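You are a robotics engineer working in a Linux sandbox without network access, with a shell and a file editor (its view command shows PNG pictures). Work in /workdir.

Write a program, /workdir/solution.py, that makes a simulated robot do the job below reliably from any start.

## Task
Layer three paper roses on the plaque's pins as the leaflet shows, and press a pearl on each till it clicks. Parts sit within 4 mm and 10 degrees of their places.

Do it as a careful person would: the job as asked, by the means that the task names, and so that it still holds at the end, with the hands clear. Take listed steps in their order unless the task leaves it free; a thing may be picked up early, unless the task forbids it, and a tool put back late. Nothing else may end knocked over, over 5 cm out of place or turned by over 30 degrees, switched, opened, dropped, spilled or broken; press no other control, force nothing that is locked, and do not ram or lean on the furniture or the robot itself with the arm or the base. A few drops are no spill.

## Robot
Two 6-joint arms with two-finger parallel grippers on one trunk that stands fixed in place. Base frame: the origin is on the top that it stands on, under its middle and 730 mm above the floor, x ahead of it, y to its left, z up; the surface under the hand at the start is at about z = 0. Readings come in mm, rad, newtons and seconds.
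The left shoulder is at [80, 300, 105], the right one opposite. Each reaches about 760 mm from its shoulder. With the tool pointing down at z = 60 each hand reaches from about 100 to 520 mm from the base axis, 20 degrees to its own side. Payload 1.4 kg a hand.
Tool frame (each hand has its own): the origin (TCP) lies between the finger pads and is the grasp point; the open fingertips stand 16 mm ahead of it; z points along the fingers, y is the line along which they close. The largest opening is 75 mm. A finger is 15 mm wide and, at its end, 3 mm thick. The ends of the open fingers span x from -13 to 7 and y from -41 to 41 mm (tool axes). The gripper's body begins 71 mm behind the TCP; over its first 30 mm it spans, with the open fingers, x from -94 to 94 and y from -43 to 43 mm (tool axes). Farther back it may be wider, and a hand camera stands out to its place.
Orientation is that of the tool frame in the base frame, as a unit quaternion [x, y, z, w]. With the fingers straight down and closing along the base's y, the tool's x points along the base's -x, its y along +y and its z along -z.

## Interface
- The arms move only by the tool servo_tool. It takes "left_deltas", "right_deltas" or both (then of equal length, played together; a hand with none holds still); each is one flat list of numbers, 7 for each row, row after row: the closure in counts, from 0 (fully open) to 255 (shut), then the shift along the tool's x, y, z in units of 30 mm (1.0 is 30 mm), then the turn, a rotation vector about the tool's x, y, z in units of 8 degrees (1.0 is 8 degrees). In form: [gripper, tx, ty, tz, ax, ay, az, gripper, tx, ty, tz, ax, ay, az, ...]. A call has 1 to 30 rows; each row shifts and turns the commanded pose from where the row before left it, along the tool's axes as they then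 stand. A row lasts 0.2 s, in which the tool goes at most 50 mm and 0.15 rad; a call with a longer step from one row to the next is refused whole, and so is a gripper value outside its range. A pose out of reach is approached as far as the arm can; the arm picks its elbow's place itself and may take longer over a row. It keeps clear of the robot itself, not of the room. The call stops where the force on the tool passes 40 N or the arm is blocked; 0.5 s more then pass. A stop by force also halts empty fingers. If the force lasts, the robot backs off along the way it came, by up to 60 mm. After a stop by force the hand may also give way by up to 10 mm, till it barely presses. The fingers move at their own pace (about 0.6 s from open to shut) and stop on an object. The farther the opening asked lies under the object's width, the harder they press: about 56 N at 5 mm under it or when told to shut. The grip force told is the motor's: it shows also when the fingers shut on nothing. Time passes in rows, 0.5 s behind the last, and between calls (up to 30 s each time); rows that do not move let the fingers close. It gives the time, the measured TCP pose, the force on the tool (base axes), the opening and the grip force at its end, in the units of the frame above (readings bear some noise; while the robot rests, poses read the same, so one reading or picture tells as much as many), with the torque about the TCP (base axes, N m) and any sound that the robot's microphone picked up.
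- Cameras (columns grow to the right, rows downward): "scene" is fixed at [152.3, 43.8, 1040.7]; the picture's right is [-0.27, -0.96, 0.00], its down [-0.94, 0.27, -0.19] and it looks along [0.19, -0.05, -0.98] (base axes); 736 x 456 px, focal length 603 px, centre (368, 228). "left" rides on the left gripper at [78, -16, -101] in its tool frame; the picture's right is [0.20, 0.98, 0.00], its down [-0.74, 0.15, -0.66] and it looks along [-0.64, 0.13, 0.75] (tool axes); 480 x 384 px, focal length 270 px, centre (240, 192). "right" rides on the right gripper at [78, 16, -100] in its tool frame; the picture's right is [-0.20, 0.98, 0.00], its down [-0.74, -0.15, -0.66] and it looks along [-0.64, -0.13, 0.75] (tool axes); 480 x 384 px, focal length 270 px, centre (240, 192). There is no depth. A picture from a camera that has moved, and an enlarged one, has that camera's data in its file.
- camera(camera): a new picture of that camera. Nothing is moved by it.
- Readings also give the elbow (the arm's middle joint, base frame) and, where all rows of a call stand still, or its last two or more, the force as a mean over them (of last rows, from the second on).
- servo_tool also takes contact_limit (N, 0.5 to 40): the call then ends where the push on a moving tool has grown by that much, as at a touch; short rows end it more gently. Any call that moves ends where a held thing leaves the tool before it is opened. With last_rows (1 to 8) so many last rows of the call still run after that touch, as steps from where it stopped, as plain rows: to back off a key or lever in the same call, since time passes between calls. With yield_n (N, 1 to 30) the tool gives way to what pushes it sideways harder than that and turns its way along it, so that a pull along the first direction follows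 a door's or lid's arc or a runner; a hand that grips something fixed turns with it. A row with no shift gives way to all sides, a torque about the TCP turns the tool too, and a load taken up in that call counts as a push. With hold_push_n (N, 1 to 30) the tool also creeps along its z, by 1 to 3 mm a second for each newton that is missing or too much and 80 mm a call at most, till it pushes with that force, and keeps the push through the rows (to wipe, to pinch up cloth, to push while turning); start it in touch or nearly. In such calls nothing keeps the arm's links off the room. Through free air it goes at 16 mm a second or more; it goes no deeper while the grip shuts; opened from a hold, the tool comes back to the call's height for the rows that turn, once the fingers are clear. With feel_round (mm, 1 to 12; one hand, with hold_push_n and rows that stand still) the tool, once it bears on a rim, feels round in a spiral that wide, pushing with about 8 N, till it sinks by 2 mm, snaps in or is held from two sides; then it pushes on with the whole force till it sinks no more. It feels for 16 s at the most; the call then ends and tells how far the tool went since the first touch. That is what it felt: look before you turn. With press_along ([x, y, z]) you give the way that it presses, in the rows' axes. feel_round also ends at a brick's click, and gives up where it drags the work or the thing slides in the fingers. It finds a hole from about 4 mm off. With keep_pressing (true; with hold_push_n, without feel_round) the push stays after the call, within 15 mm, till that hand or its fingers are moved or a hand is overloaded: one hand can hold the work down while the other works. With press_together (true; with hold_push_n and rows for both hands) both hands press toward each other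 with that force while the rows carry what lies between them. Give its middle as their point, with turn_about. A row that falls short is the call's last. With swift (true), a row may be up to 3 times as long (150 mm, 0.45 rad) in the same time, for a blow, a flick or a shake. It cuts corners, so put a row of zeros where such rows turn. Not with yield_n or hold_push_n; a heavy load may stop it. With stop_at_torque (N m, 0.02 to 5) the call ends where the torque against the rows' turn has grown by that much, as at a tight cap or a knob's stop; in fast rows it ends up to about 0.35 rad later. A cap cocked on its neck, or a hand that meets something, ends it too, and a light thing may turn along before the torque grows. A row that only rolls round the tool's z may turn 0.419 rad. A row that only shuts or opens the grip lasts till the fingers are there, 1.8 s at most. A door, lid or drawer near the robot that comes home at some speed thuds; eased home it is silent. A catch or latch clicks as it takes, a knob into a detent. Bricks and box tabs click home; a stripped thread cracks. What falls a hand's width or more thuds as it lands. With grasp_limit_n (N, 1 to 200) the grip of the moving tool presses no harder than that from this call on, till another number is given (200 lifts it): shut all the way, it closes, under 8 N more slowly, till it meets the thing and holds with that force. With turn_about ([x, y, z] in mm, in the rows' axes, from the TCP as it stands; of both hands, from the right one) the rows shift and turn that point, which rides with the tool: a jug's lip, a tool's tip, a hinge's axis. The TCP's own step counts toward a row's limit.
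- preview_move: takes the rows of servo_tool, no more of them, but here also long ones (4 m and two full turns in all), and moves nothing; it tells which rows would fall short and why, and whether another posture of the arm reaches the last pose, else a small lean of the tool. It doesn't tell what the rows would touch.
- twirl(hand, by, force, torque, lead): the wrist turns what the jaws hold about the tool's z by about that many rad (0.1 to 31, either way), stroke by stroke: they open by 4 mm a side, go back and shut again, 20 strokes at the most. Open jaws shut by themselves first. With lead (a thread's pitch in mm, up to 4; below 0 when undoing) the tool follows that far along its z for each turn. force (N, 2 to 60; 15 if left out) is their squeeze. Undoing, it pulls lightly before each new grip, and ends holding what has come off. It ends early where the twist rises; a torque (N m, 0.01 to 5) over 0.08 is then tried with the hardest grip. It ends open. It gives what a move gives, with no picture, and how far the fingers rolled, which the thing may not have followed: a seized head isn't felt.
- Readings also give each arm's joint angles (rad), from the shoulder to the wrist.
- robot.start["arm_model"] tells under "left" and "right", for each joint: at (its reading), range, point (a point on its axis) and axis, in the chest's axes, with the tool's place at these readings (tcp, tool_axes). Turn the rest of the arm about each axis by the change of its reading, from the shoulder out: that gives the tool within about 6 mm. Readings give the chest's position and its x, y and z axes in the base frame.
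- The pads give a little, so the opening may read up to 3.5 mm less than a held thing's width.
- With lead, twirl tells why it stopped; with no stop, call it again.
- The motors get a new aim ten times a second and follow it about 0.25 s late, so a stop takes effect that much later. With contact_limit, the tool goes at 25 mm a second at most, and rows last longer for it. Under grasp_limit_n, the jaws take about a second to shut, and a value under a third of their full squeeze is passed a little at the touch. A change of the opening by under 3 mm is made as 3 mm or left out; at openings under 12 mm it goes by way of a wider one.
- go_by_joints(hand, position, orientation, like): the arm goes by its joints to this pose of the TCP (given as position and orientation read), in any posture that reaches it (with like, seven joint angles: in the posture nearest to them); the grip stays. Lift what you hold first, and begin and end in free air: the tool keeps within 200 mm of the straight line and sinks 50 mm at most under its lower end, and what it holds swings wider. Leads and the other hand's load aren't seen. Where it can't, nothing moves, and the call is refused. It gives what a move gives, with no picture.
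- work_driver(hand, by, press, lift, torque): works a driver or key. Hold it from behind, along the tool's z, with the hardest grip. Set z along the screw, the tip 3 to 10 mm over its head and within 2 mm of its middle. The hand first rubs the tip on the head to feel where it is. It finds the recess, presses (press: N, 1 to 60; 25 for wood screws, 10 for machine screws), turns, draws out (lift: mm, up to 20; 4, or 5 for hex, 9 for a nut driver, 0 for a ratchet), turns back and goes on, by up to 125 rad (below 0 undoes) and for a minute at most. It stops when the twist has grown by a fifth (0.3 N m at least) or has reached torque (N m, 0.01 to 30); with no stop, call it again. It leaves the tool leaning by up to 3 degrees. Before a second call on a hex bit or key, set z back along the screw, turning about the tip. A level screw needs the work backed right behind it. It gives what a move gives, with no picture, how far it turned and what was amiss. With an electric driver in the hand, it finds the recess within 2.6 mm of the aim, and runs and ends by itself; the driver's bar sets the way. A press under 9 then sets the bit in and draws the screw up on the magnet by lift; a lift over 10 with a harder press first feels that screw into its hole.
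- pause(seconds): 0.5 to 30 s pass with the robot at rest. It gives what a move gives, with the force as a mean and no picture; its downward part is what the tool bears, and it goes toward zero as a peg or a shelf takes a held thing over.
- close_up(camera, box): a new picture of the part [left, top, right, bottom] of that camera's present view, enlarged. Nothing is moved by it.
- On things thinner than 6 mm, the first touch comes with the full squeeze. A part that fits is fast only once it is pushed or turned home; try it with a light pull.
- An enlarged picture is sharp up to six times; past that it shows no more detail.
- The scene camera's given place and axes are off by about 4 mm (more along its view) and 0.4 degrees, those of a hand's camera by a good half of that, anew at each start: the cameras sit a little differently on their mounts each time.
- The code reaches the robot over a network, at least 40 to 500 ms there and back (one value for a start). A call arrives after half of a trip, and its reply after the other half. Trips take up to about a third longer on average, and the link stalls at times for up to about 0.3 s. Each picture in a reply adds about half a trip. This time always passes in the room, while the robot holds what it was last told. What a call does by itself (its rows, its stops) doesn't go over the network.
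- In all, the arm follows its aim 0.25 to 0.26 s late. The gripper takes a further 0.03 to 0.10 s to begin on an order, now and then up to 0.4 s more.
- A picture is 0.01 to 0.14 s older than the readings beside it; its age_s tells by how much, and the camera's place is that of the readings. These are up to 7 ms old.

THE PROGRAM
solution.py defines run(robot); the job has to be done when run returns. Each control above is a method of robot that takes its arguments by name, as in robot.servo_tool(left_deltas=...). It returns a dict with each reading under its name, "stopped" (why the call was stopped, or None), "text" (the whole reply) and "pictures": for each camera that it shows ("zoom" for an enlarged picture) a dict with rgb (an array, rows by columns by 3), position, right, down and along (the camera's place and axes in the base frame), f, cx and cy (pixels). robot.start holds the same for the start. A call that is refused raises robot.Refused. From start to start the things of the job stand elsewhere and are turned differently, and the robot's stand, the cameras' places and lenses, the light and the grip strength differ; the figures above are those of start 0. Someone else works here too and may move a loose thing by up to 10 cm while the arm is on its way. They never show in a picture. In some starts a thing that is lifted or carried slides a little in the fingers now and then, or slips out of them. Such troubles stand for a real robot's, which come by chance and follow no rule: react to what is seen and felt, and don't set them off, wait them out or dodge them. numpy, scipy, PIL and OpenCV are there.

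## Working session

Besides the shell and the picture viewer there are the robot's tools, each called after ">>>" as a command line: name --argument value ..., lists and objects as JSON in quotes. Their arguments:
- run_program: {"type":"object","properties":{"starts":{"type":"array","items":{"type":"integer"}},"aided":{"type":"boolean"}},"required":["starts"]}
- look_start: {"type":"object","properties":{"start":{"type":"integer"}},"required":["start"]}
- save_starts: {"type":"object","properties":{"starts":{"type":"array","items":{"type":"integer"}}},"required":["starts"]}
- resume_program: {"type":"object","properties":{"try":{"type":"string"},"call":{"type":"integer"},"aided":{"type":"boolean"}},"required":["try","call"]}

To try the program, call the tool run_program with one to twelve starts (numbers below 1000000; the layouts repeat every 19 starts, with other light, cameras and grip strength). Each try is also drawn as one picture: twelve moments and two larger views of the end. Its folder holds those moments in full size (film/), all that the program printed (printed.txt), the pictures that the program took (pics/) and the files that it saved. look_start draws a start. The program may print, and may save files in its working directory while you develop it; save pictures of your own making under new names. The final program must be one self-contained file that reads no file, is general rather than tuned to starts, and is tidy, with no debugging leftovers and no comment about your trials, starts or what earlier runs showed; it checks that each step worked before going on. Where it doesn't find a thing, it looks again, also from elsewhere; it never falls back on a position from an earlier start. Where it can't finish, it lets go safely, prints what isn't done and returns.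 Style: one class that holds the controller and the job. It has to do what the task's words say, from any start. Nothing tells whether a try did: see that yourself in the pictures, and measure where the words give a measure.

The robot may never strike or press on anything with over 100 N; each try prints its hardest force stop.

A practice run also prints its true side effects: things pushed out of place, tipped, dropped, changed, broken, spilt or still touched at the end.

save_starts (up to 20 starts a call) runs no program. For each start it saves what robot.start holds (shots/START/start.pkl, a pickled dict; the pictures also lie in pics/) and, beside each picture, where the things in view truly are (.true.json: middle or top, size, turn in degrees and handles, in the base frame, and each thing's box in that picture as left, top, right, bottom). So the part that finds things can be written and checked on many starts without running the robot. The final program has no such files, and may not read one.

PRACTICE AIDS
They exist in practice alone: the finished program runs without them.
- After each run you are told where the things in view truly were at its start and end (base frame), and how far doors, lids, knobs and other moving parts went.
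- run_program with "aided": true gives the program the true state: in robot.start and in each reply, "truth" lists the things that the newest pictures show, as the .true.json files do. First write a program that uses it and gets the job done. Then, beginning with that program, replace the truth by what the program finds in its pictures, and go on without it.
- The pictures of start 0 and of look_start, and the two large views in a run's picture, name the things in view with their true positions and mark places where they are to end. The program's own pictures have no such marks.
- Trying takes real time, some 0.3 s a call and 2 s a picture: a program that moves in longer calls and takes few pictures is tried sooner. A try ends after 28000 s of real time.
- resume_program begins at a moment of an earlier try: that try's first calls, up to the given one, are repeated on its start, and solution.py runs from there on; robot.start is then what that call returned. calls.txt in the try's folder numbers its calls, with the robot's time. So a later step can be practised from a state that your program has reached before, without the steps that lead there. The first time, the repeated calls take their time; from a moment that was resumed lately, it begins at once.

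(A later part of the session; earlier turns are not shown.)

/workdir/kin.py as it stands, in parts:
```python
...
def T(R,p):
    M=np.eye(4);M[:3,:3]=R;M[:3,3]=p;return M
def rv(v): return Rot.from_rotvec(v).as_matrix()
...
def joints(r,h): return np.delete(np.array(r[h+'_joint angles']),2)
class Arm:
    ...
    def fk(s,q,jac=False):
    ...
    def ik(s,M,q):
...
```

View /workdir/tmp/a.png

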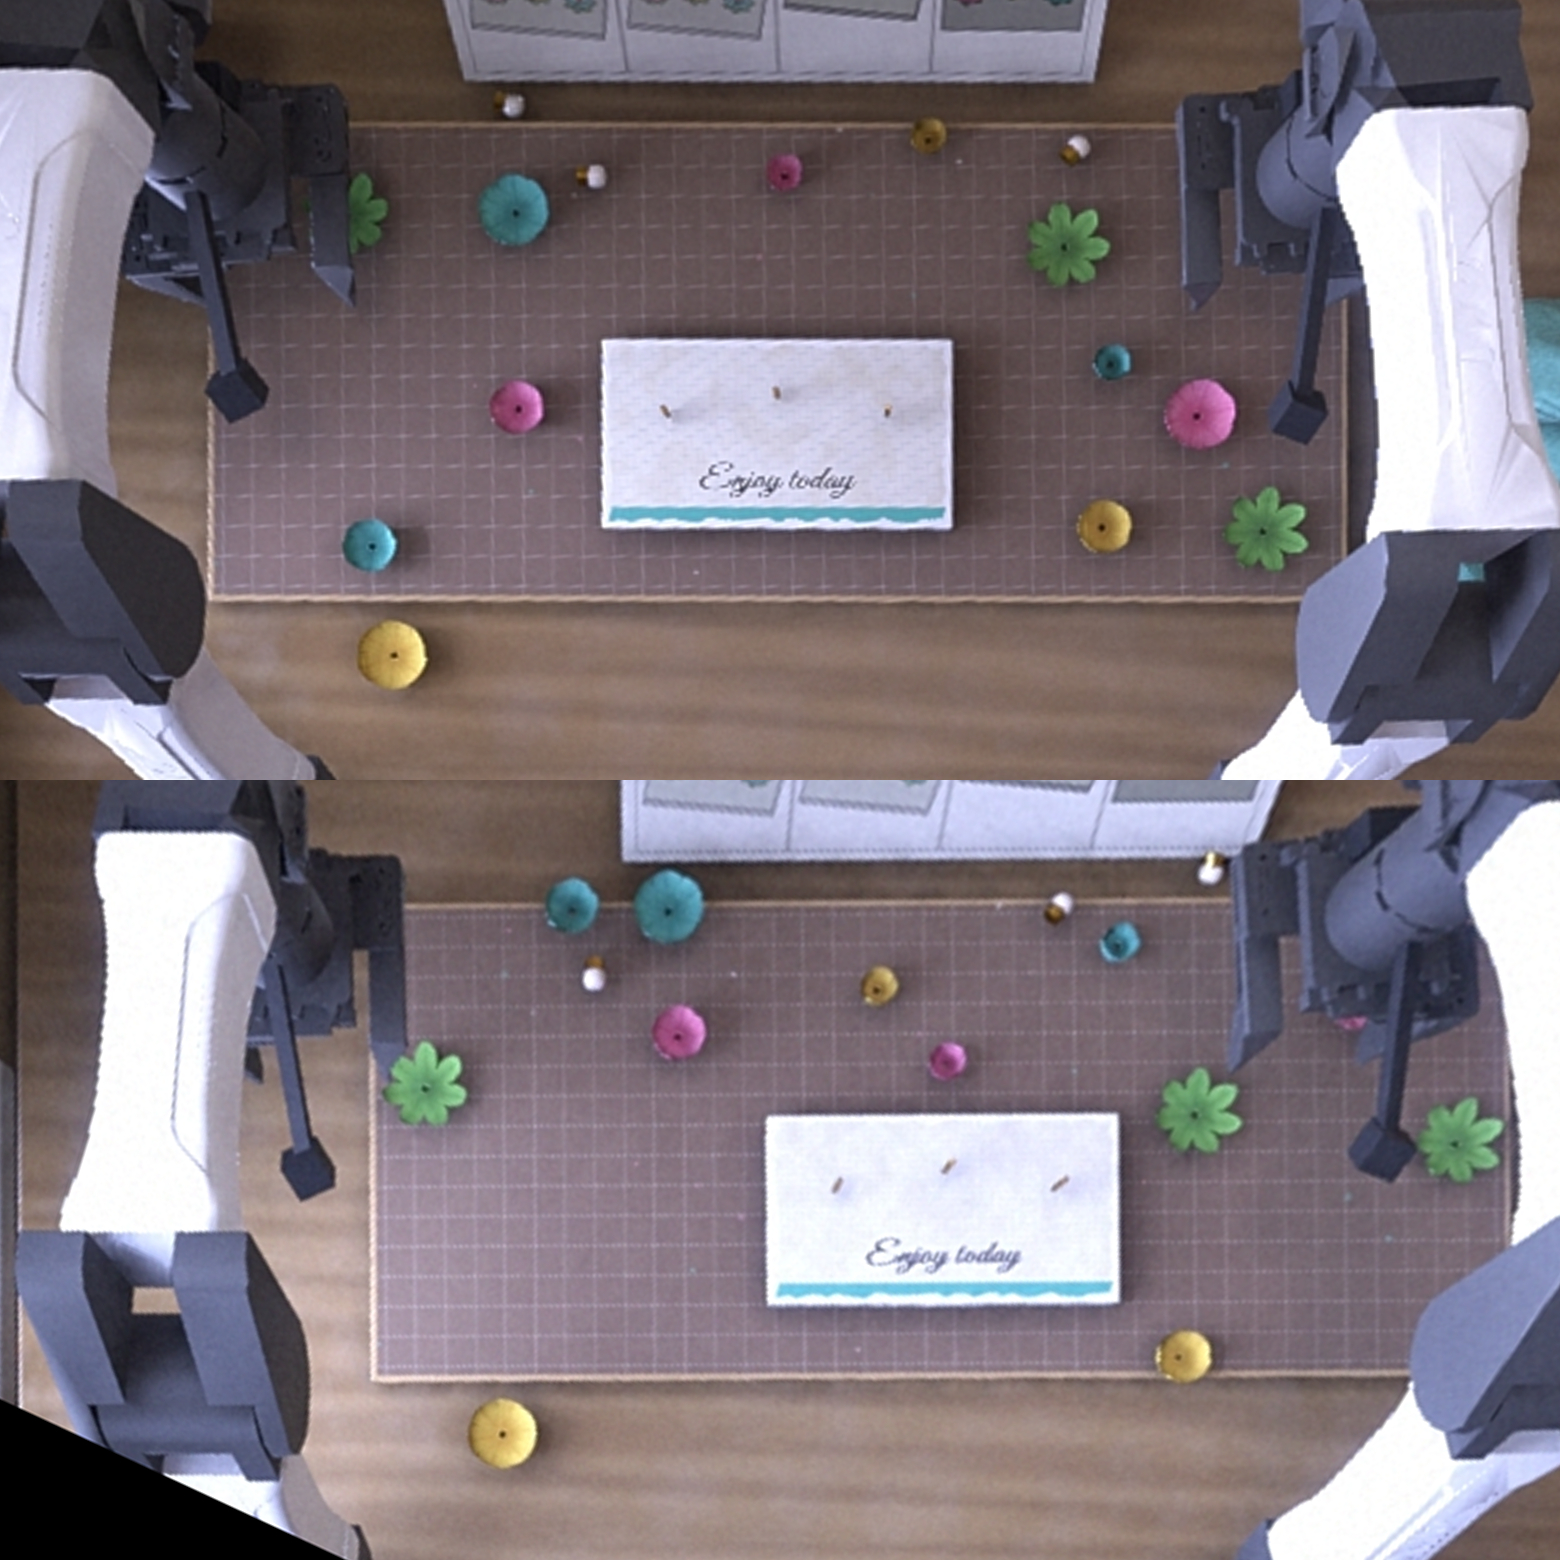

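```bash
cd /workdir; cat > grid.py <<'EOF'
import numpy as np, cv2
from scipy import ndimage as ndi
from scipy.spatial.transform import Rotation as Rot
from kin import T, rv
PITCH=20.; MAT=9.
class View:
    def __init__(s,p):
        s.rgb=p['rgb']; s.f=p['f']; s.c=np.array([p['cx'],p['cy']])-.5
        U,_,V=np.linalg.svd(np.array([p['right'],p['down'],p['along']]).T)
        s.told=T(U@V,p['position']); s.M=s.told.copy()
    def rays(s,uv):
        uv=np.asarray(uv,float)
        return np.concatenate([(uv-s.c)/s.f,np.ones(uv.shape[:-1]+(1,))],-1)
    def px(s,P,M=None):
        M=s.M if M is None else M
        q=(np.asarray(P,float)-M[:3,3])@M[:3,:3]
        return q[...,:2]/q[...,2:]*s.f+s.c
    def at(s,uv,z,M=None):
        M=s.M if M is None else M
        d=s.rays(uv)@M[:3,:3].T
        return M[:3,3]+d*((z-M[2,3])/d[...,2:])
def segments(v,sig=1.1):
    rgb=v.rgb.astype('f4'); g=np.log(rgb.mean(2)+8)
    D=lambda a,b: ndi.gaussian_filter(g,sig,order=(a,b))
    gx,gy,xx,xy,yy=D(0,1),D(1,0),D(0,2),D(1,1),D(2,0)
    lam=(xx+yy)/2-np.hypot((xx-yy)/2,xy); lam2=xx+yy-lam
    th=.5*np.arctan2(-2*xy,yy-xx); nx,ny=np.cos(th),np.sin(th)
    t=-(gx*nx+gy*ny)/np.minimum(lam,-1e-6)
    sm=cv2.GaussianBlur(rgb,(0,0),2.); r,gg,b=sm[...,0],sm[...,1],sm[...,2]
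    ok=(lam<-.006)&(abs(lam2)<-.45*lam)&(abs(t)*np.maximum(abs(nx),abs(ny))<.6)&(r>gg*.98)&(r<gg*1.5)&(b>gg*.85)&(b<r*1.12)
    ok[:3]=ok[-3:]=False; ok[:,:3]=ok[:,-3:]=False
    yy_,xx_=np.nonzero(ok); n=np.c_[nx[ok],ny[ok]]; uv=np.c_[xx_,yy_]+n*t[ok][:,None]
    A=v.at(uv,MAT); B=v.at(uv+n[:,::-1]*[1,-1],MAT); d=B-A; ang=np.arctan2(abs(d[:,1]),abs(d[:,0]))
    down=(v.rays(uv)@v.M[:3,:3].T)[:,2]<-.15
    out=[]
    for fam,sel in enumerate([ang>np.radians(60),ang<np.radians(30)]):
        sel=sel&down
        m=np.zeros(ok.shape,np.uint8); m[yy_[sel],xx_[sel]]=1
        k,lab=cv2.connectedComponents(m,connectivity=8); l=lab[yy_[sel],xx_[sel]]; p=uv[sel]
        cnt=np.bincount(l,minlength=k); c=np.maximum(cnt,1)
        mu=np.c_[np.bincount(l,p[:,0],k),np.bincount(l,p[:,1],k)]/c[:,None]; e=p-mu[l]
        a,b_,c_=[np.bincount(l,w,k)/c for w in (e[:,0]**2,e[:,0]*e[:,1],e[:,1]**2)]
        big=(a+c_)/2+np.hypot((a-c_)/2,b_); small=a+c_-big; ph=.5*np.arctan2(2*b_,a-c_)
        good=(cnt>=7)&(small<.35**2)
        h=np.c_[np.cos(ph),np.sin(ph)]*np.sqrt(big)[:,None]
        out.append(np.c_[mu-h,mu+h,np.full(k,fam),cnt][good])
    return np.vstack(out)
def locate(v,origin,seg=None,turn=9.,rise=30.,dbg=False):
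    """fam 0: lines of constant x (along y); fam 1: lines of constant y"""
    seg=segments(v) if seg is None else seg
    if len(seg)<10: return None
    a,b=v.rays(seg[:,:2]),v.rays(seg[:,2:4]); fam=seg[:,4].astype(int); cnt=np.minimum(seg[:,5],40)
    axis=np.eye(3)[1-fam]; n=np.cross(a,b); n/=np.linalg.norm(n,axis=1)[:,None]
    R=v.M[:3,:3].copy()
    for s in (.1,.07,.05,.03,.02,.015,.01,.01):
        nw=n@R.T; e=(nw*axis).sum(1); J=np.cross(nw,axis); w=cnt**2/(1+(e/s)**2)**2
        R=rv(-np.linalg.solve((J.T*w)@J+np.eye(3)*1,(J.T*w)@e))@R
    e=((n@R.T)*axis).sum(1); w=cnt*(abs(e)<.04)
    d=((a+b)/2)@R.T; off=(d[:,:2]/-d[:,2:])[np.arange(len(d)),fam]
    w=w*(d[:,2]<-.15)/(1+(np.hypot(d[:,0],d[:,1])/d[:,2])**2)
    hs=v.M[2,3]-MAT+np.arange(-rise,rise,.5); hs=hs[hs>25]
    E=np.exp(2j*np.pi*hs[:,None]*off/PITCH); S=np.stack([E@(w*(fam==k)) for k in (0,1)],1)
    i=np.argmax(abs(S).sum(1)); xy=origin-np.angle(S[i])*PITCH/2/np.pi
    xy+=np.round((v.M[:2,3]-xy)/PITCH)*PITCH
    M=T(R,np.r_[xy,hs[i]+MAT])
    ends=np.vstack([a,b]); fam2=np.r_[fam,fam]; ax2=np.vstack([axis,axis]); c2=np.r_[cnt,cnt]; idx=np.arange(len(fam2))
    for s in (6,4,3,2,1.5,1,.7,.5,.4,.4):
        d=ends@M[:3,:3].T; t=(MAT-M[2,3])/np.minimum(d[:,2],-.05); P=M[:3,3]+d*t[:,None]
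        e=(P[idx,fam2]-origin[fam2]+PITCH/2)%PITCH-PITCH/2
        g=np.eye(3)[fam2]-np.outer(d[idx,fam2]/np.minimum(d[:,2],-.05),[0,0,1])
        k=v.f/t/np.linalg.norm(g,axis=1); e=e*k
        J=np.c_[g,np.cross(d*t[:,None],g)]*k[:,None]
        w=c2/20/(1+(e/s)**2)**2*(d[:,2]<-.15)
        H=(J.T*w)@J+np.diag([1e-4]*3+[1]*3); x=-np.linalg.solve(H,(J.T*w)@e)
        M=T(rv(x[3:])@M[:3,:3],M[:3,3]+x[:3])
    inl=abs(e)<.7; C=np.linalg.inv(H)*.2**2
    return dict(M=M,n=[int(inl[fam2==k].sum()//2) for k in (0,1)],frac=float(c2[inl].sum()/c2.sum()),rms=float(np.sqrt(np.mean(e[inl]**2))) if inl.any() else 9,sd=np.sqrt(np.diag(C)),seg=seg,inl=inl[:len(seg)]&inl[len(seg):])
EOF
cat > t2.py <<'EOF'
import pickle,time
from grid import *
from PIL import Image
np.set_printoptions(precision=2,suppress=True,linewidth=200)
ims=[]
for i in range(19):
    P=pickle.load(open(f'shots/{i}/start.pkl','rb'))['pictures']
    for c in ('left','right','scene'):
        v=View(P[c]); t=time.time(); r=locate(v,np.array([0.,0.]))
        if r is None: print(i,c,None); continue
        M=r['M']
        print(i,c,M[:3,3]-v.told[:3,3],np.degrees(Rot.from_matrix(M[:3,:3]@v.told[:3,:3].T).as_rotvec()),r['n'],'%.2f %.2f'%(r['frac'],r['rms']),r['sd'][:3],np.degrees(r['sd'][3:]),'%.2f'%(time.time()-t))
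        im=v.rgb.copy()
        for s,k in zip(r['seg'],r['inl']):
            m=(s[:2]+s[2:4])/2;h=(s[2:4]-m)*1.7
            cv2.line(im,tuple(np.round(m-h).astype(int)),tuple(np.round(m+h).astype(int)),(0,255,0) if k else (255,0,0),1)
        if c!='scene' and i in (0,1,4,6,8,10): ims.append(im)
Image.fromarray(np.vstack([np.hstack(ims[4*k:4*k+4]) for k in range(3)])).save('tmp/a.png')
EOF
python3 t2.py
```

```text
0 left [5.39 0.7  0.42] [-0.   -1.41 -2.2 ] [115, 128] 0.84 0.18 [0.07 0.07 0.04] [0.02 0.02 0.01] 0.04
0 right [ 6.82 -8.79  7.91] [1.63 1.9  4.49] [94, 103] 0.84 0.14 [0.11 0.11 0.09] [0.03 0.03 0.01] 0.02
0 scene [ -7.25  11.39 -10.92] [-0.25 -1.06  0.16] [167, 313] 0.46 0.29 [0.51 0.54 0.18] [0.03 0.03 0.01] 0.05
1 left [ 6.7  -7.35 -2.73] [-2.64 -1.51  1.89] [105, 109] 0.80 0.17 [0.07 0.07 0.05] [0.02 0.02 0.01] 0.02
1 right [ -1.55 -11.16   5.27] [0.74 4.   0.47] [83, 107] 0.82 0.15 [0.11 0.11 0.06] [0.02 0.03 0.01] 0.02
1 scene [21.69 10.32 20.97] [0.92 0.38 0.86] [150, 102] 0.33 0.36 [0.52 0.47 0.39] [0.02 0.02 0.01] 0.04
2 left [ 5.13  1.   -0.51] [-0.17 -1.23  0.61] [110, 124] 0.83 0.18 [0.07 0.08 0.05] [0.02 0.02 0.01] 0.02
2 right [-10.26   0.34  -6.87] [ 0.27 -2.21 -0.59] [77, 89] 0.82 0.18 [0.05 0.07 0.07] [0.02 0.02 0.01] 0.02
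2 scene [-10.53  -0.09  -0.08] [0.19 0.57 0.23] [212, 244] 0.45 0.25 [0.24 0.22 0.3 ] [0.01 0.01 0.01] 0.04
3 left [-2.58 -5.15  0.38] [1.64 2.54 1.95] [105, 109] 0.87 0.14 [0.1  0.08 0.05] [0.02 0.03 0.01] 0.02
3 right [-10.69   1.14  -1.84] [-0.34 -0.16 -0.12] [81, 82] 0.76 0.26 [0.07 0.12 0.09] [0.03 0.02 0.01] 0.02
3 scene [-1.98 -4.19  3.5 ] [-0.66 -0.38 -0.36] [176, 147] 0.37 0.36 [0.18 0.2  0.28] [0.01 0.01 0.01] 0.04
4 left [-8.65 -8.94  2.61] [ 0.08  1.44 -1.39] [89, 112] 0.80 0.14 [0.1  0.09 0.05] [0.02 0.03 0.01] 0.02
4 right [  8.26 -11.74  -1.36] [-0.35 -1.41  2.21] [94, 102] 0.78 0.21 [0.08 0.11 0.07] [0.02 0.02 0.01] 0.02
4 scene [13.55 -0.08  6.34] [-0.91  0.03 -0.12] [158, 132] 0.32 0.35 [0.25 0.24 0.34] [0.02 0.02 0.01] 0.04
5 left [-3.89 -8.92 -2.12] [ 1.47  2.27 -0.32] [103, 103] 0.77 0.17 [0.06 0.07 0.05] [0.02 0.02 0.01] 0.02
5 right [ 7.26 -9.31 -5.84] [ 1.67 -2.47 -1.12] [97, 102] 0.76 0.18 [0.06 0.07 0.06] [0.02 0.02 0.01] 0.02
5 scene [ 4.74 13.86 -5.04] [-0.55  0.83  0.12] [370, 323] 0.53 0.27 [0.45 0.52 0.21] [0.03 0.03 0.01] 0.05
6 left [-3.08 -7.97  3.34] [-0.1   4.   -3.03] [78, 91] 0.79 0.15 [0.15 0.07 0.04] [0.02 0.04 0.01] 0.02
6 right [1.13 9.77 2.57] [ 0.04 -1.86  1.42] [32, 40] 0.60 0.26 [0.13 0.12 0.1 ] [0.02 0.03 0.02] 0.02
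6 scene [ -9.1  -10.83   4.97] [ 0.03 -0.04  0.52] [162, 194] 0.54 0.32 [0.2  0.16 0.25] [0.01 0.01 0.01] 0.04
7 left [ 3.1  -5.02 -4.68] [ 2.26 -3.29  0.1 ] [80, 80] 0.76 0.18 [0.09 0.11 0.08] [0.03 0.03 0.01] 0.02
7 right [-10.8    2.11  -1.82] [-0.92 -1.25 -0.77] [107, 126] 0.79 0.17 [0.07 0.08 0.04] [0.02 0.02 0.01] 0.02
7 scene [ 3.59  2.13 -0.63] [-0.27 -0.2  -0.23] [318, 304] 0.55 0.23 [0.46 0.49 0.22] [0.02 0.03 0.01] 0.04
8 left [8.05 5.58 0.89] [ 1.16 -0.04  1.55] [111, 139] 0.89 0.14 [0.07 0.06 0.04] [0.01 0.02 0.01] 0.02
8 right [7.97 5.38 0.22] [-0.66  0.29  3.72] [73, 68] 0.69 0.26 [0.09 0.09 0.12] [0.02 0.02 0.02] 0.02
8 scene [7.13 6.65 3.17] [-0.43  0.26 -0.04] [143, 139] 0.47 0.33 [0.26 0.27 0.29] [0.01 0.01 0.02] 0.04
9 left [-8.21 -4.55  1.75] [0.02 1.38 0.64] [72, 85] 0.77 0.16 [0.12 0.13 0.08] [0.03 0.03 0.01] 0.02
9 right [ 5.11 -4.28 -1.18] [-1.83 -2.    4.69] [122, 119] 0.82 0.17 [0.09 0.08 0.06] [0.02 0.02 0.01] 0.02
9 scene [10.46  9.53  9.1 ] [1.07 0.12 0.02] [297, 288] 0.45 0.30 [0.46 0.6  0.26] [0.03 0.02 0.01] 0.05
10 left [ 5.14  6.9  -0.6 ] [-0.28 -3.22  0.27] [55, 65] 0.68 0.21 [0.09 0.12 0.11] [0.03 0.02 0.01] 0.02
10 right [-10.36   4.81  -5.64] [ 0.51 -2.37  3.75] [128, 139] 0.82 0.15 [0.06 0.06 0.04] [0.01 0.02 0.01] 0.02
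10 scene [-9.11 -6.82  0.54] [ 0.23  0.05 -0.3 ] [327, 282] 0.55 0.25 [0.48 0.45 0.23] [0.02 0.03 0.01] 0.05
11 left [-8.36  1.25  2.04] [ 0.19 -0.1   4.58] [127, 143] 0.84 0.18 [0.05 0.06 0.03] [0.01 0.01 0.01] 0.02
11 right [-10.92   3.94   1.2 ] [ 1.97 -0.35  1.05] [64, 72] 0.73 0.21 [0.08 0.1  0.12] [0.02 0.02 0.01] 0.02
11 scene [-8.33 -8.53  2.29] [ 0.01  0.51 -0.21] [236, 260] 0.48 0.30 [0.14 0.17 0.24] [0.01 0.01 0.01] 0.05
12 left [-3.16  4.32  6.15] [0.64 3.26 1.91] [64, 69] 0.71 0.18 [0.11 0.14 0.13] [0.04 0.03 0.01] 0.02
12 right [ 0.23  4.15 -7.24] [ 0.04 -4.55  5.67] [144, 147] 0.78 0.22 [0.06 0.06 0.04] [0.01 0.02 0.01] 0.03
12 scene [ 6.33 -1.28 -4.53] [ 0.23 -0.08  0.24] [253, 217] 0.48 0.31 [0.23 0.24 0.29] [0.02 0.01 0.01] 0.05
13 left [ 6.97 -9.25  1.11] [-1.73 -1.21 -0.29] [67, 72] 0.73 0.19 [0.06 0.08 0.08] [0.02 0.02 0.01] 0.02
13 right [-5.68 -3.97  5.  ] [ 1.76  1.7  -5.24] [132, 139] 0.79 0.18 [0.07 0.06 0.04] [0.01 0.02 0.01] 0.02
13 scene [-7.17 -1.29  8.14] [-0.17  0.5   0.14] [185, 121] 0.38 0.34 [0.24 0.39 0.29] [0.02 0.01 0.01] 0.05
14 left [-0.79  6.73  1.08] [-0.25  2.34  2.8 ] [97, 107] 0.81 0.16 [0.08 0.09 0.05] [0.02 0.02 0.01] 0.02
14 right [  3.94 -11.21  -3.91] [-0.1  -2.55  2.48] [100, 115] 0.79 0.19 [0.05 0.07 0.05] [0.02 0.01 0.01] 0.02
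14 scene [-3.36 14.2   1.66] [-0.31  0.34  0.02] [272, 259] 0.48 0.28 [0.61 0.36 0.14] [0.02 0.03 0.01] 0.04
15 left [ 6.52  8.43 -3.48] [ 1.47 -1.27  1.28] [99, 115] 0.82 0.14 [0.06 0.08 0.04] [0.02 0.02 0.01] 0.02
15 right [-0.79 -3.48  8.09] [-0.4   4.59 -2.4 ] [96, 108] 0.75 0.19 [0.09 0.1  0.06] [0.02 0.02 0.01] 0.02
15 scene [-11.83  13.61   3.95] [-0.48  0.46 -0.45] [93, 201] 0.35 0.34 [0.71 0.54 0.26] [0.03 0.04 0.01] 0.04
16 left [ 7.66  6.42 -8.35] [ 0.9  -2.55  2.1 ] [80, 100] 0.85 0.14 [0.05 0.09 0.04] [0.02 0.02 0.01] 0.02
16 right [-7.42 -6.02  0.72] [ 0.08  0.47 -3.19] [88, 107] 0.80 0.18 [0.07 0.08 0.05] [0.02 0.02 0.01] 0.02
16 scene [-5.7   5.28 -7.3 ] [1.53 0.44 0.41] [318, 271] 0.46 0.31 [0.41 0.38 0.26] [0.02 0.02 0.01] 0.05
17 left [-8.13 -9.98 -1.19] [-1.64  0.34 -5.4 ] [84, 89] 0.79 0.19 [0.08 0.1  0.07] [0.02 0.02 0.01] 0.02
17 right [-7.99  1.53  3.24] [ 1.28  0.02 -1.62] [117, 129] 0.75 0.19 [0.07 0.09 0.04] [0.02 0.02 0.01] 0.03
17 scene [-0.53 15.27 -3.24] [0.12 0.47 0.35] [165, 305] 0.48 0.26 [0.46 0.62 0.21] [0.03 0.03 0.01] 0.04
18 left [ 8.28  9.61 -5.14] [-1.25 -1.84  1.03] [96, 113] 0.85 0.17 [0.07 0.07 0.05] [0.02 0.02 0.01] 0.02
18 right [4.48 5.77 2.44] [-0.23 -0.32  4.02] [114, 118] 0.81 0.19 [0.07 0.08 0.05] [0.02 0.02 0.01] 0.02
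18 scene [-4.52 10.02 -6.4 ] [-0.3   0.15  0.42] [199, 196] 0.50 0.26 [0.32 0.33 0.32] [0.02 0.02 0.01] 0.04
```

View /workdir/tmp/a.png

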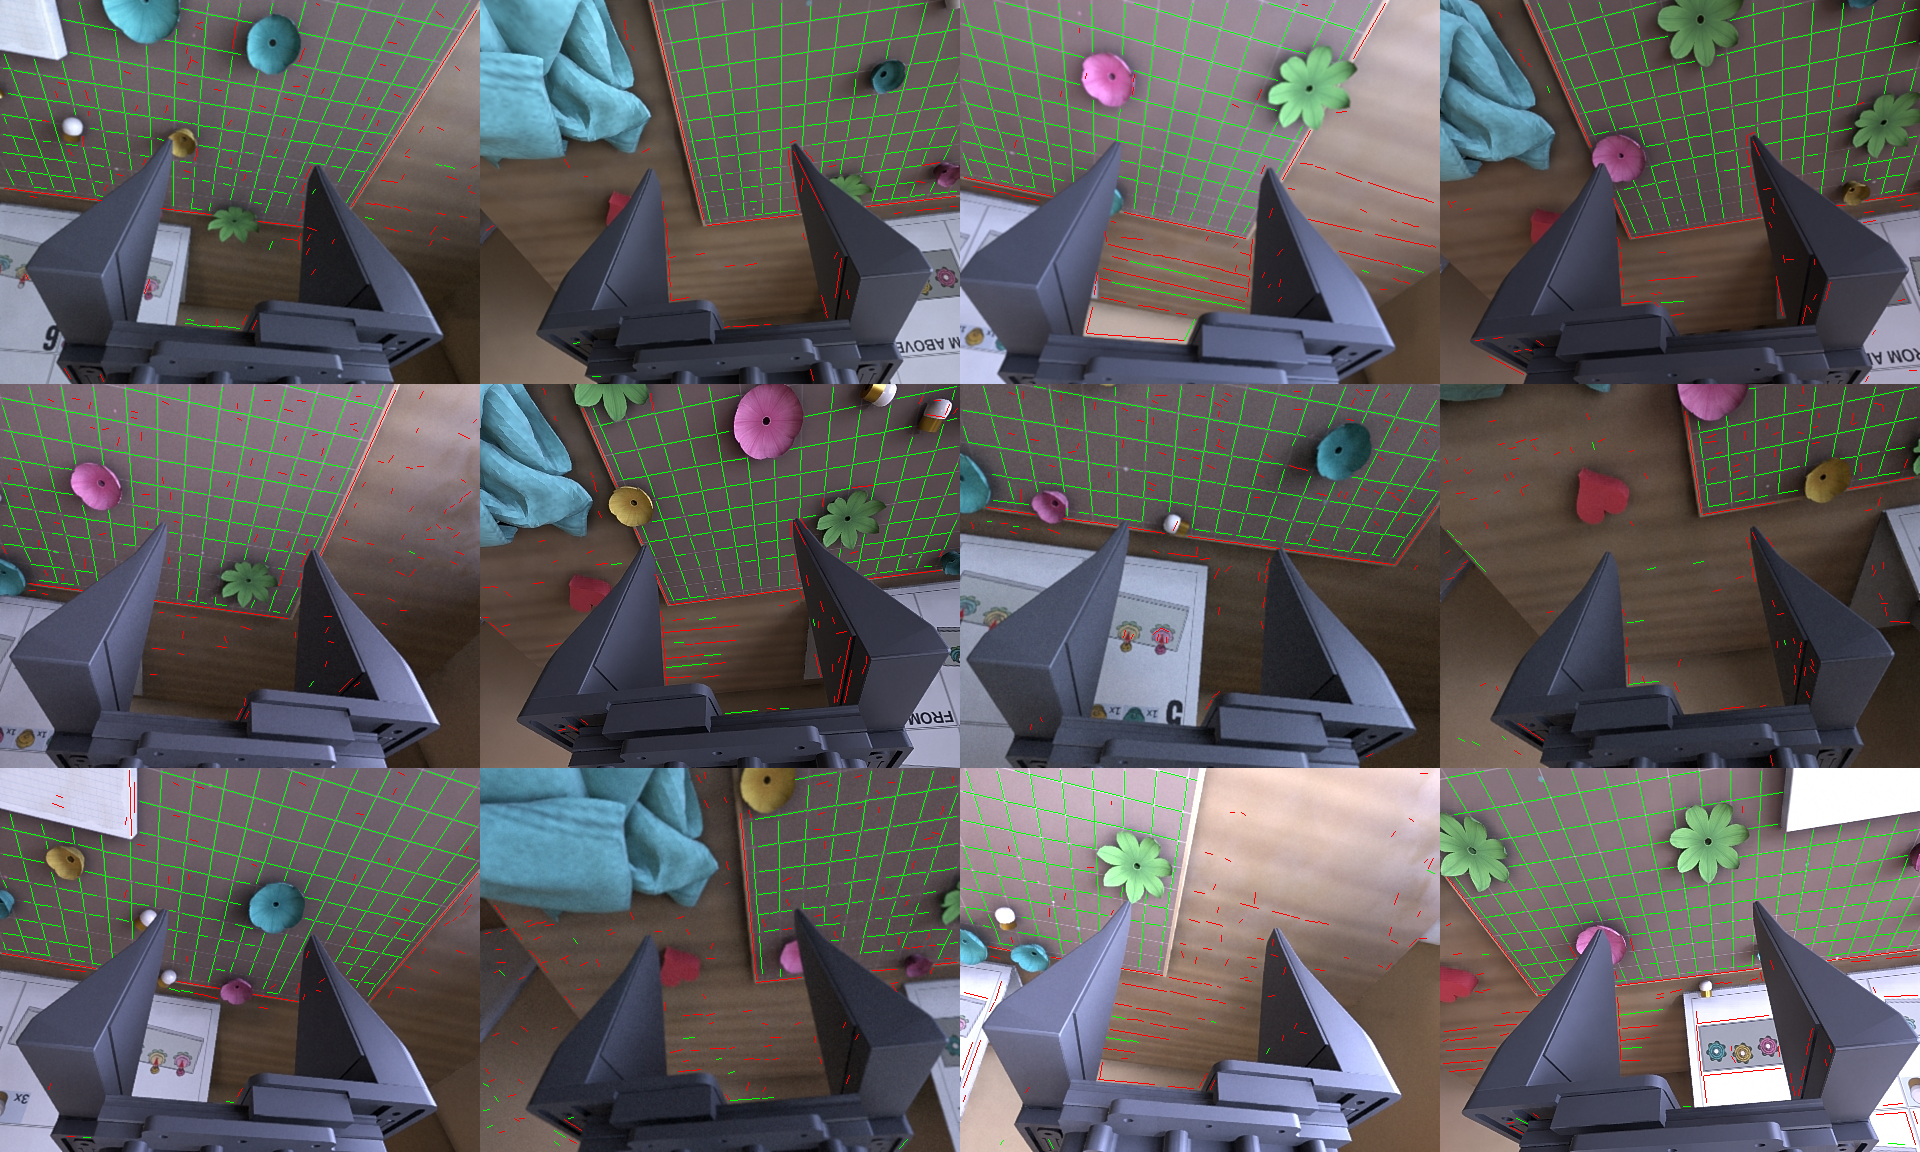

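```bash
cd /workdir; cat > lib.py <<'EOF'
import numpy as np, pickle, time
from kin import *
from grid import *
np.set_printoptions(precision=2,suppress=True,linewidth=200)
R0=np.diag([-1.,1,-1])
def ori(psi,th,roll=0): return rv([0,0,np.radians(psi)])@rv([0,-np.radians(th),0])@rv([np.radians(roll),0,0])@R0
def inv(M): return T(M[:3,:3].T,-M[:3,:3].T@M[:3,3])
def logR(R): return Rot.from_matrix(R).as_rotvec()
class Dev:
    def __init__(s,robot):
        s.robot=robot; s.log=[('start',{},robot.start)]; s.last=robot.start
        s.arm={h:Arm(robot.start,h) for h in ('left','right')}
        s.q={h:joints(robot.start,h) for h in s.arm}; s.grip={h:0 for h in s.arm}
    def call(s,name,tag=None,**k):
        r=getattr(s.robot,name)(**k); s.log.append((name,dict(k,tag=tag,qc={h:q.copy() for h,q in s.q.items()}),r))
        if 'left_position' in r: s.last=r
        if r['stopped'] or 'out of reach' in r['text']: print(name,r['stopped'],[l for l in r['text'].split('\n') if 'reach' in l])
        return r
    def rows(s,h,qs,step=40,ang=.13):
        A=s.arm[h]; q0=s.q[h]; out=[]
        for q in qs:
            n=1
            while True:
                Ms=[A.fk(q0+(q-q0)*i/n) for i in range(n+1)]
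                D=[inv(a)@b for a,b in zip(Ms,Ms[1:])]
                if all(np.linalg.norm(d[:3,3])<step and np.linalg.norm(logR(d[:3,:3]))<ang for d in D): break
                n+=1
            out+=[[s.grip[h],*(d[:3,3]/30),*(logR(d[:3,:3])/np.radians(8))] for d in D]; q0=q
        s.q[h]=q0
        return out
    def goq(s,h,qs,rest=0,step=40,**k):
        rows=s.rows(h,qs,step)+[[s.grip[h],0,0,0,0,0,0]]*rest
        for i in range(0,len(rows),30):
            r=s.call('servo_tool',**{h+'_deltas':[float(x) for row in rows[i:i+30] for x in row]},**k)
        return r
    def solve(s,h,M,margin=.05):
        A=s.arm[h]
        try: q=A.ik(M,s.q[h])
        except Exception: return None
        if abs(A.fk(q)-M).max()>.01 or (q<A.rng[:,0]+margin).any() or (q>A.rng[:,1]-margin).any(): return None
        return q
    def pic(s,c,tag=None): return View(s.call('camera',tag,camera=c)['pictures'][c])
    def zoom(s,c,box,tag=None): return View(s.call('close_up',tag,camera=c,box=[float(x) for x in box])['pictures']['zoom'])
    def save(s): pickle.dump(s.log,open('log.pkl','wb'))
EOF
cat > solution.py <<'EOF'
import sys; sys.path.insert(0,'/workdir')
from lib import *
def run(robot):
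    d=Dev(robot); rng=np.random.default_rng(1); t0=time.time()
    for h,sg in (('left',1),('right',-1)):
        home=d.q[h].copy(); n=0
        while n<22:
            p=np.array([rng.uniform(250,480),sg*rng.uniform(-40,300),rng.uniform(90,150)])
            az=np.degrees(np.arctan2(p[1]-sg*300,p[0]-60))
            q=d.solve(h,T(ori(az+rng.uniform(-70,70),rng.uniform(-35,20),rng.uniform(-15,15)),p))
            if q is None: continue
            Ms=[d.arm[h].fk(d.q[h]+(q-d.q[h])*t) for t in np.linspace(0,1,10)]
            if min(M[2,3] for M in Ms)<80 or max(M[0,3] for M in Ms)>490: continue
            d.goq(h,[q],rest=1); r=d.pic(h,'cal'); n+=1
        for psi,th in ((-sg*30,0),):
            M=T(ori(psi,th),[350,sg*60,90]); q=d.solve(h,M); d.goq(h,[q]); 
            J=d.arm[h].fk(q,True)[1]; dq=np.linalg.solve(J,[0,0,-1,0,0,0]); s=np.where(dq>0,1,-1); print(dq*1000)
            back=np.array([.02,.07,.05,.04,.04,.04])
            for k in range(10):
                off=np.zeros(3) if k<4 else rng.normal(0,1,3)
                q1=q+np.linalg.solve(J,np.r_[off,0,0,0])
                d.goq(h,[q1-s*back,q1-s*back,q1-s*back*.5,q1],rest=1); d.pic(h,('rep',off))
            for k in range(5):
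                d.goq(h,[q1+dq*2*(k+1)],rest=1); d.pic(h,('rep',off+[0,0,-2*(k+1)]))
        d.goq(h,[home])
    print(time.time()-t0, time.ctime())
    d.save()
EOF
```

```text
(no output)
```

>>> run_program --starts '[0,5]'

```text
start 0: the program ran to its end; ended at 177 s after 152 calls; force stops 0; side effects: none; picture: runs/005_start0/film.png
truly, at the start (base frame, mm): green leaf layer middle [537.0, 308.0, 16.0], turned 82.0 degrees; green leaf layer middle [245.0, -120.0, 16.0], turned -76.0 degrees; green leaf layer middle [509.0, -179.0, 16.0], turned 47.0 degrees; large pink petal layer middle [297.0, -294.0, 16.0], turned -161.0 degrees; large yellow petal layer middle [202.0, 199.0, 8.0], turned -14.0 degrees; large teal petal layer middle [348.0, 222.0, 16.0], turned -129.0 degrees; medium pink petal layer middle [532.0, 214.0, 16.0], turned -20.0 degrees; medium yellow petal layer middle [213.0, 92.0, 12.0], turned -54.0 degrees; medium teal petal layer middle [358.0, 305.0, 16.0], turned 12.0 degrees; small pink petal layer middle [497.0, -79.0, 16.0], turned -170.0 degrees; small yellow petal layer middle [443.0, 249.0, 16.0], turned 72.0 degrees; small teal petal layer middle [393.0, -162.0, 16.0], turned 145.0 degrees; pearl cap middle [449.0, 158.0, 16.0], turned -16.0 degrees; pearl cap middle [347.0, -123.0, 16.0], turned 122.0 degrees; pearl cap middle [423.0, 104.0, 16.0], turned 19.0 degrees; teal t-shirt middle [338.0, -450.0, 33.0], its own corners (two of the hem, then the upper outer ends) [[259.0, -397.0, 2.0], [434.0, -377.0, 5.0], [405.0, -445.0, 1.0], [316.0, -453.0, 1.0]], the middle of its top edge [402.0, -467.0, 2.0], 18% lying open
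truly, at the end (base frame, mm): green leaf layer middle [245.0, -120.0, 16.0], turned -76.0 degrees; green leaf layer middle [509.0, -179.0, 16.0], turned 47.0 degrees; large pink petal layer middle [297.0, -294.0, 16.0], turned -161.0 degrees; large yellow petal layer middle [202.0, 199.0, 8.0], turned -14.0 degrees; large teal petal layer middle [348.0, 222.0, 16.0], turned -129.0 degrees; medium pink petal layer middle [532.0, 214.0, 16.0], turned -20.0 degrees; medium yellow petal layer middle [213.0, 92.0, 12.0], turned -54.0 degrees; medium teal petal layer middle [358.0, 305.0, 16.0], turned 12.0 degrees; small pink petal layer middle [497.0, -79.0, 16.0], turned -170.0 degrees; small yellow petal layer middle [443.0, 249.0, 16.0], turned 72.0 degrees; small teal petal layer middle [393.0, -162.0, 16.0], turned 145.0 degrees; pearl cap middle [449.0, 158.0, 16.0], turned -16.0 degrees; pearl cap middle [347.0, -123.0, 16.0], turned 122.0 degrees; pearl cap middle [423.0, 104.0, 16.0], turned 19.0 degrees; wooden heart middle [499.0, -410.0, 9.0], turned -75.0 degrees; teal t-shirt middle [338.0, -450.0, 33.0], its own corners (two of the hem, then the upper outer ends) [[259.0, -397.0, 2.0], [434.0, -377.0, 5.0], [405.0, -445.0, 1.0], [316.0, -453.0, 1.0]], the middle of its top edge [402.0, -467.0, 2.0], 18% lying open
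[ 0.   -0.12  4.15 -4.04 -0.    0.  ]
[ 0.   -0.12  4.15 -4.03  0.    0.  ]
245.1279652118683 Fri Dec 25 15:52:30 2026

start 5: the program ran to its end; ended at 169 s after 152 calls; force stops 0; side effects: none; picture: runs/005_start5/film.png
truly, at the start (base frame, mm): green leaf layer middle [496.0, 268.0, 16.0], turned 167.0 degrees; green leaf layer middle [456.0, -245.0, 16.0], turned 175.0 degrees; green leaf layer middle [446.0, -164.0, 16.0], turned 177.0 degrees; large pink petal layer middle [450.0, -321.0, 16.0], turned 86.0 degrees; large yellow petal layer middle [256.0, 343.0, 16.0], turned -176.0 degrees; large teal petal layer middle [460.0, 195.0, 16.0], turned -176.0 degrees; medium pink petal layer middle [530.0, 96.0, 16.0], turned -81.0 degrees; medium yellow petal layer middle [303.0, -369.0, 16.0], turned -167.0 degrees; medium teal petal layer middle [211.0, 262.0, 11.0], turned 138.0 degrees; small pink petal layer middle [491.0, -35.0, 16.0], turned -139.0 degrees; small yellow petal layer middle [464.0, 57.0, 16.0], turned -75.0 degrees; small teal petal layer middle [524.0, -139.0, 16.0], turned -109.0 degrees; pearl cap middle [440.0, -49.0, 16.0], turned 149.0 degrees; pearl cap middle [389.0, -180.0, 16.0], turned 15.0 degrees; pearl cap middle [368.0, 190.0, 16.0], turned -133.0 degrees; wooden heart middle [499.0, -460.0, 9.0], turned -75.0 degrees
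truly, at the end (base frame, mm): green leaf layer middle [496.0, 268.0, 16.0], turned 167.0 degrees; green leaf layer middle [456.0, -245.0, 16.0], turned 175.0 degrees; green leaf layer middle [446.0, -164.0, 16.0], turned 177.0 degrees; large pink petal layer middle [450.0, -321.0, 16.0], turned 86.0 degrees; large yellow petal layer middle [256.0, 343.0, 16.0], turned -176.0 degrees; large teal petal layer middle [460.0, 195.0, 16.0], turned -176.0 degrees; medium pink petal layer middle [530.0, 96.0, 16.0], turned -81.0 degrees; medium teal petal layer middle [211.0, 262.0, 11.0], turned 138.0 degrees; small pink petal layer middle [491.0, -35.0, 16.0], turned -139.0 degrees; small yellow petal layer middle [464.0, 57.0, 16.0], turned -75.0 degrees; small teal petal layer middle [524.0, -139.0, 16.0], turned -109.0 degrees; pearl cap middle [440.0, -49.0, 16.0], turned 149.0 degrees; pearl cap middle [389.0, -180.0, 16.0], turned 15.0 degrees; pearl cap middle [368.0, 190.0, 16.0], turned -133.0 degrees; wooden heart middle [499.0, -460.0, 9.0], turned -75.0 degrees; teal t-shirt middle [338.0, -500.0, 33.0], its own corners (two of the hem, then the upper outer ends) [[259.0, -447.0, 2.0], [434.0, -427.0, 5.0], [405.0, -495.0, 1.0], [316.0, -503.0, 1.0]], the middle of its top edge [402.0, -517.0, 2.0], 18% lying open
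[ 0.   -0.12  4.16 -4.04  0.   -0.  ]
[ 0.   -0.12  4.15 -4.04 -0.   -0.  ]
238.0561683177948 Fri Dec 25 15:52:22 2026
```

```bash
cd /workdir; ls runs
```

```text
002_start3
003_start2
004_start0
005_start0
005_start5
```

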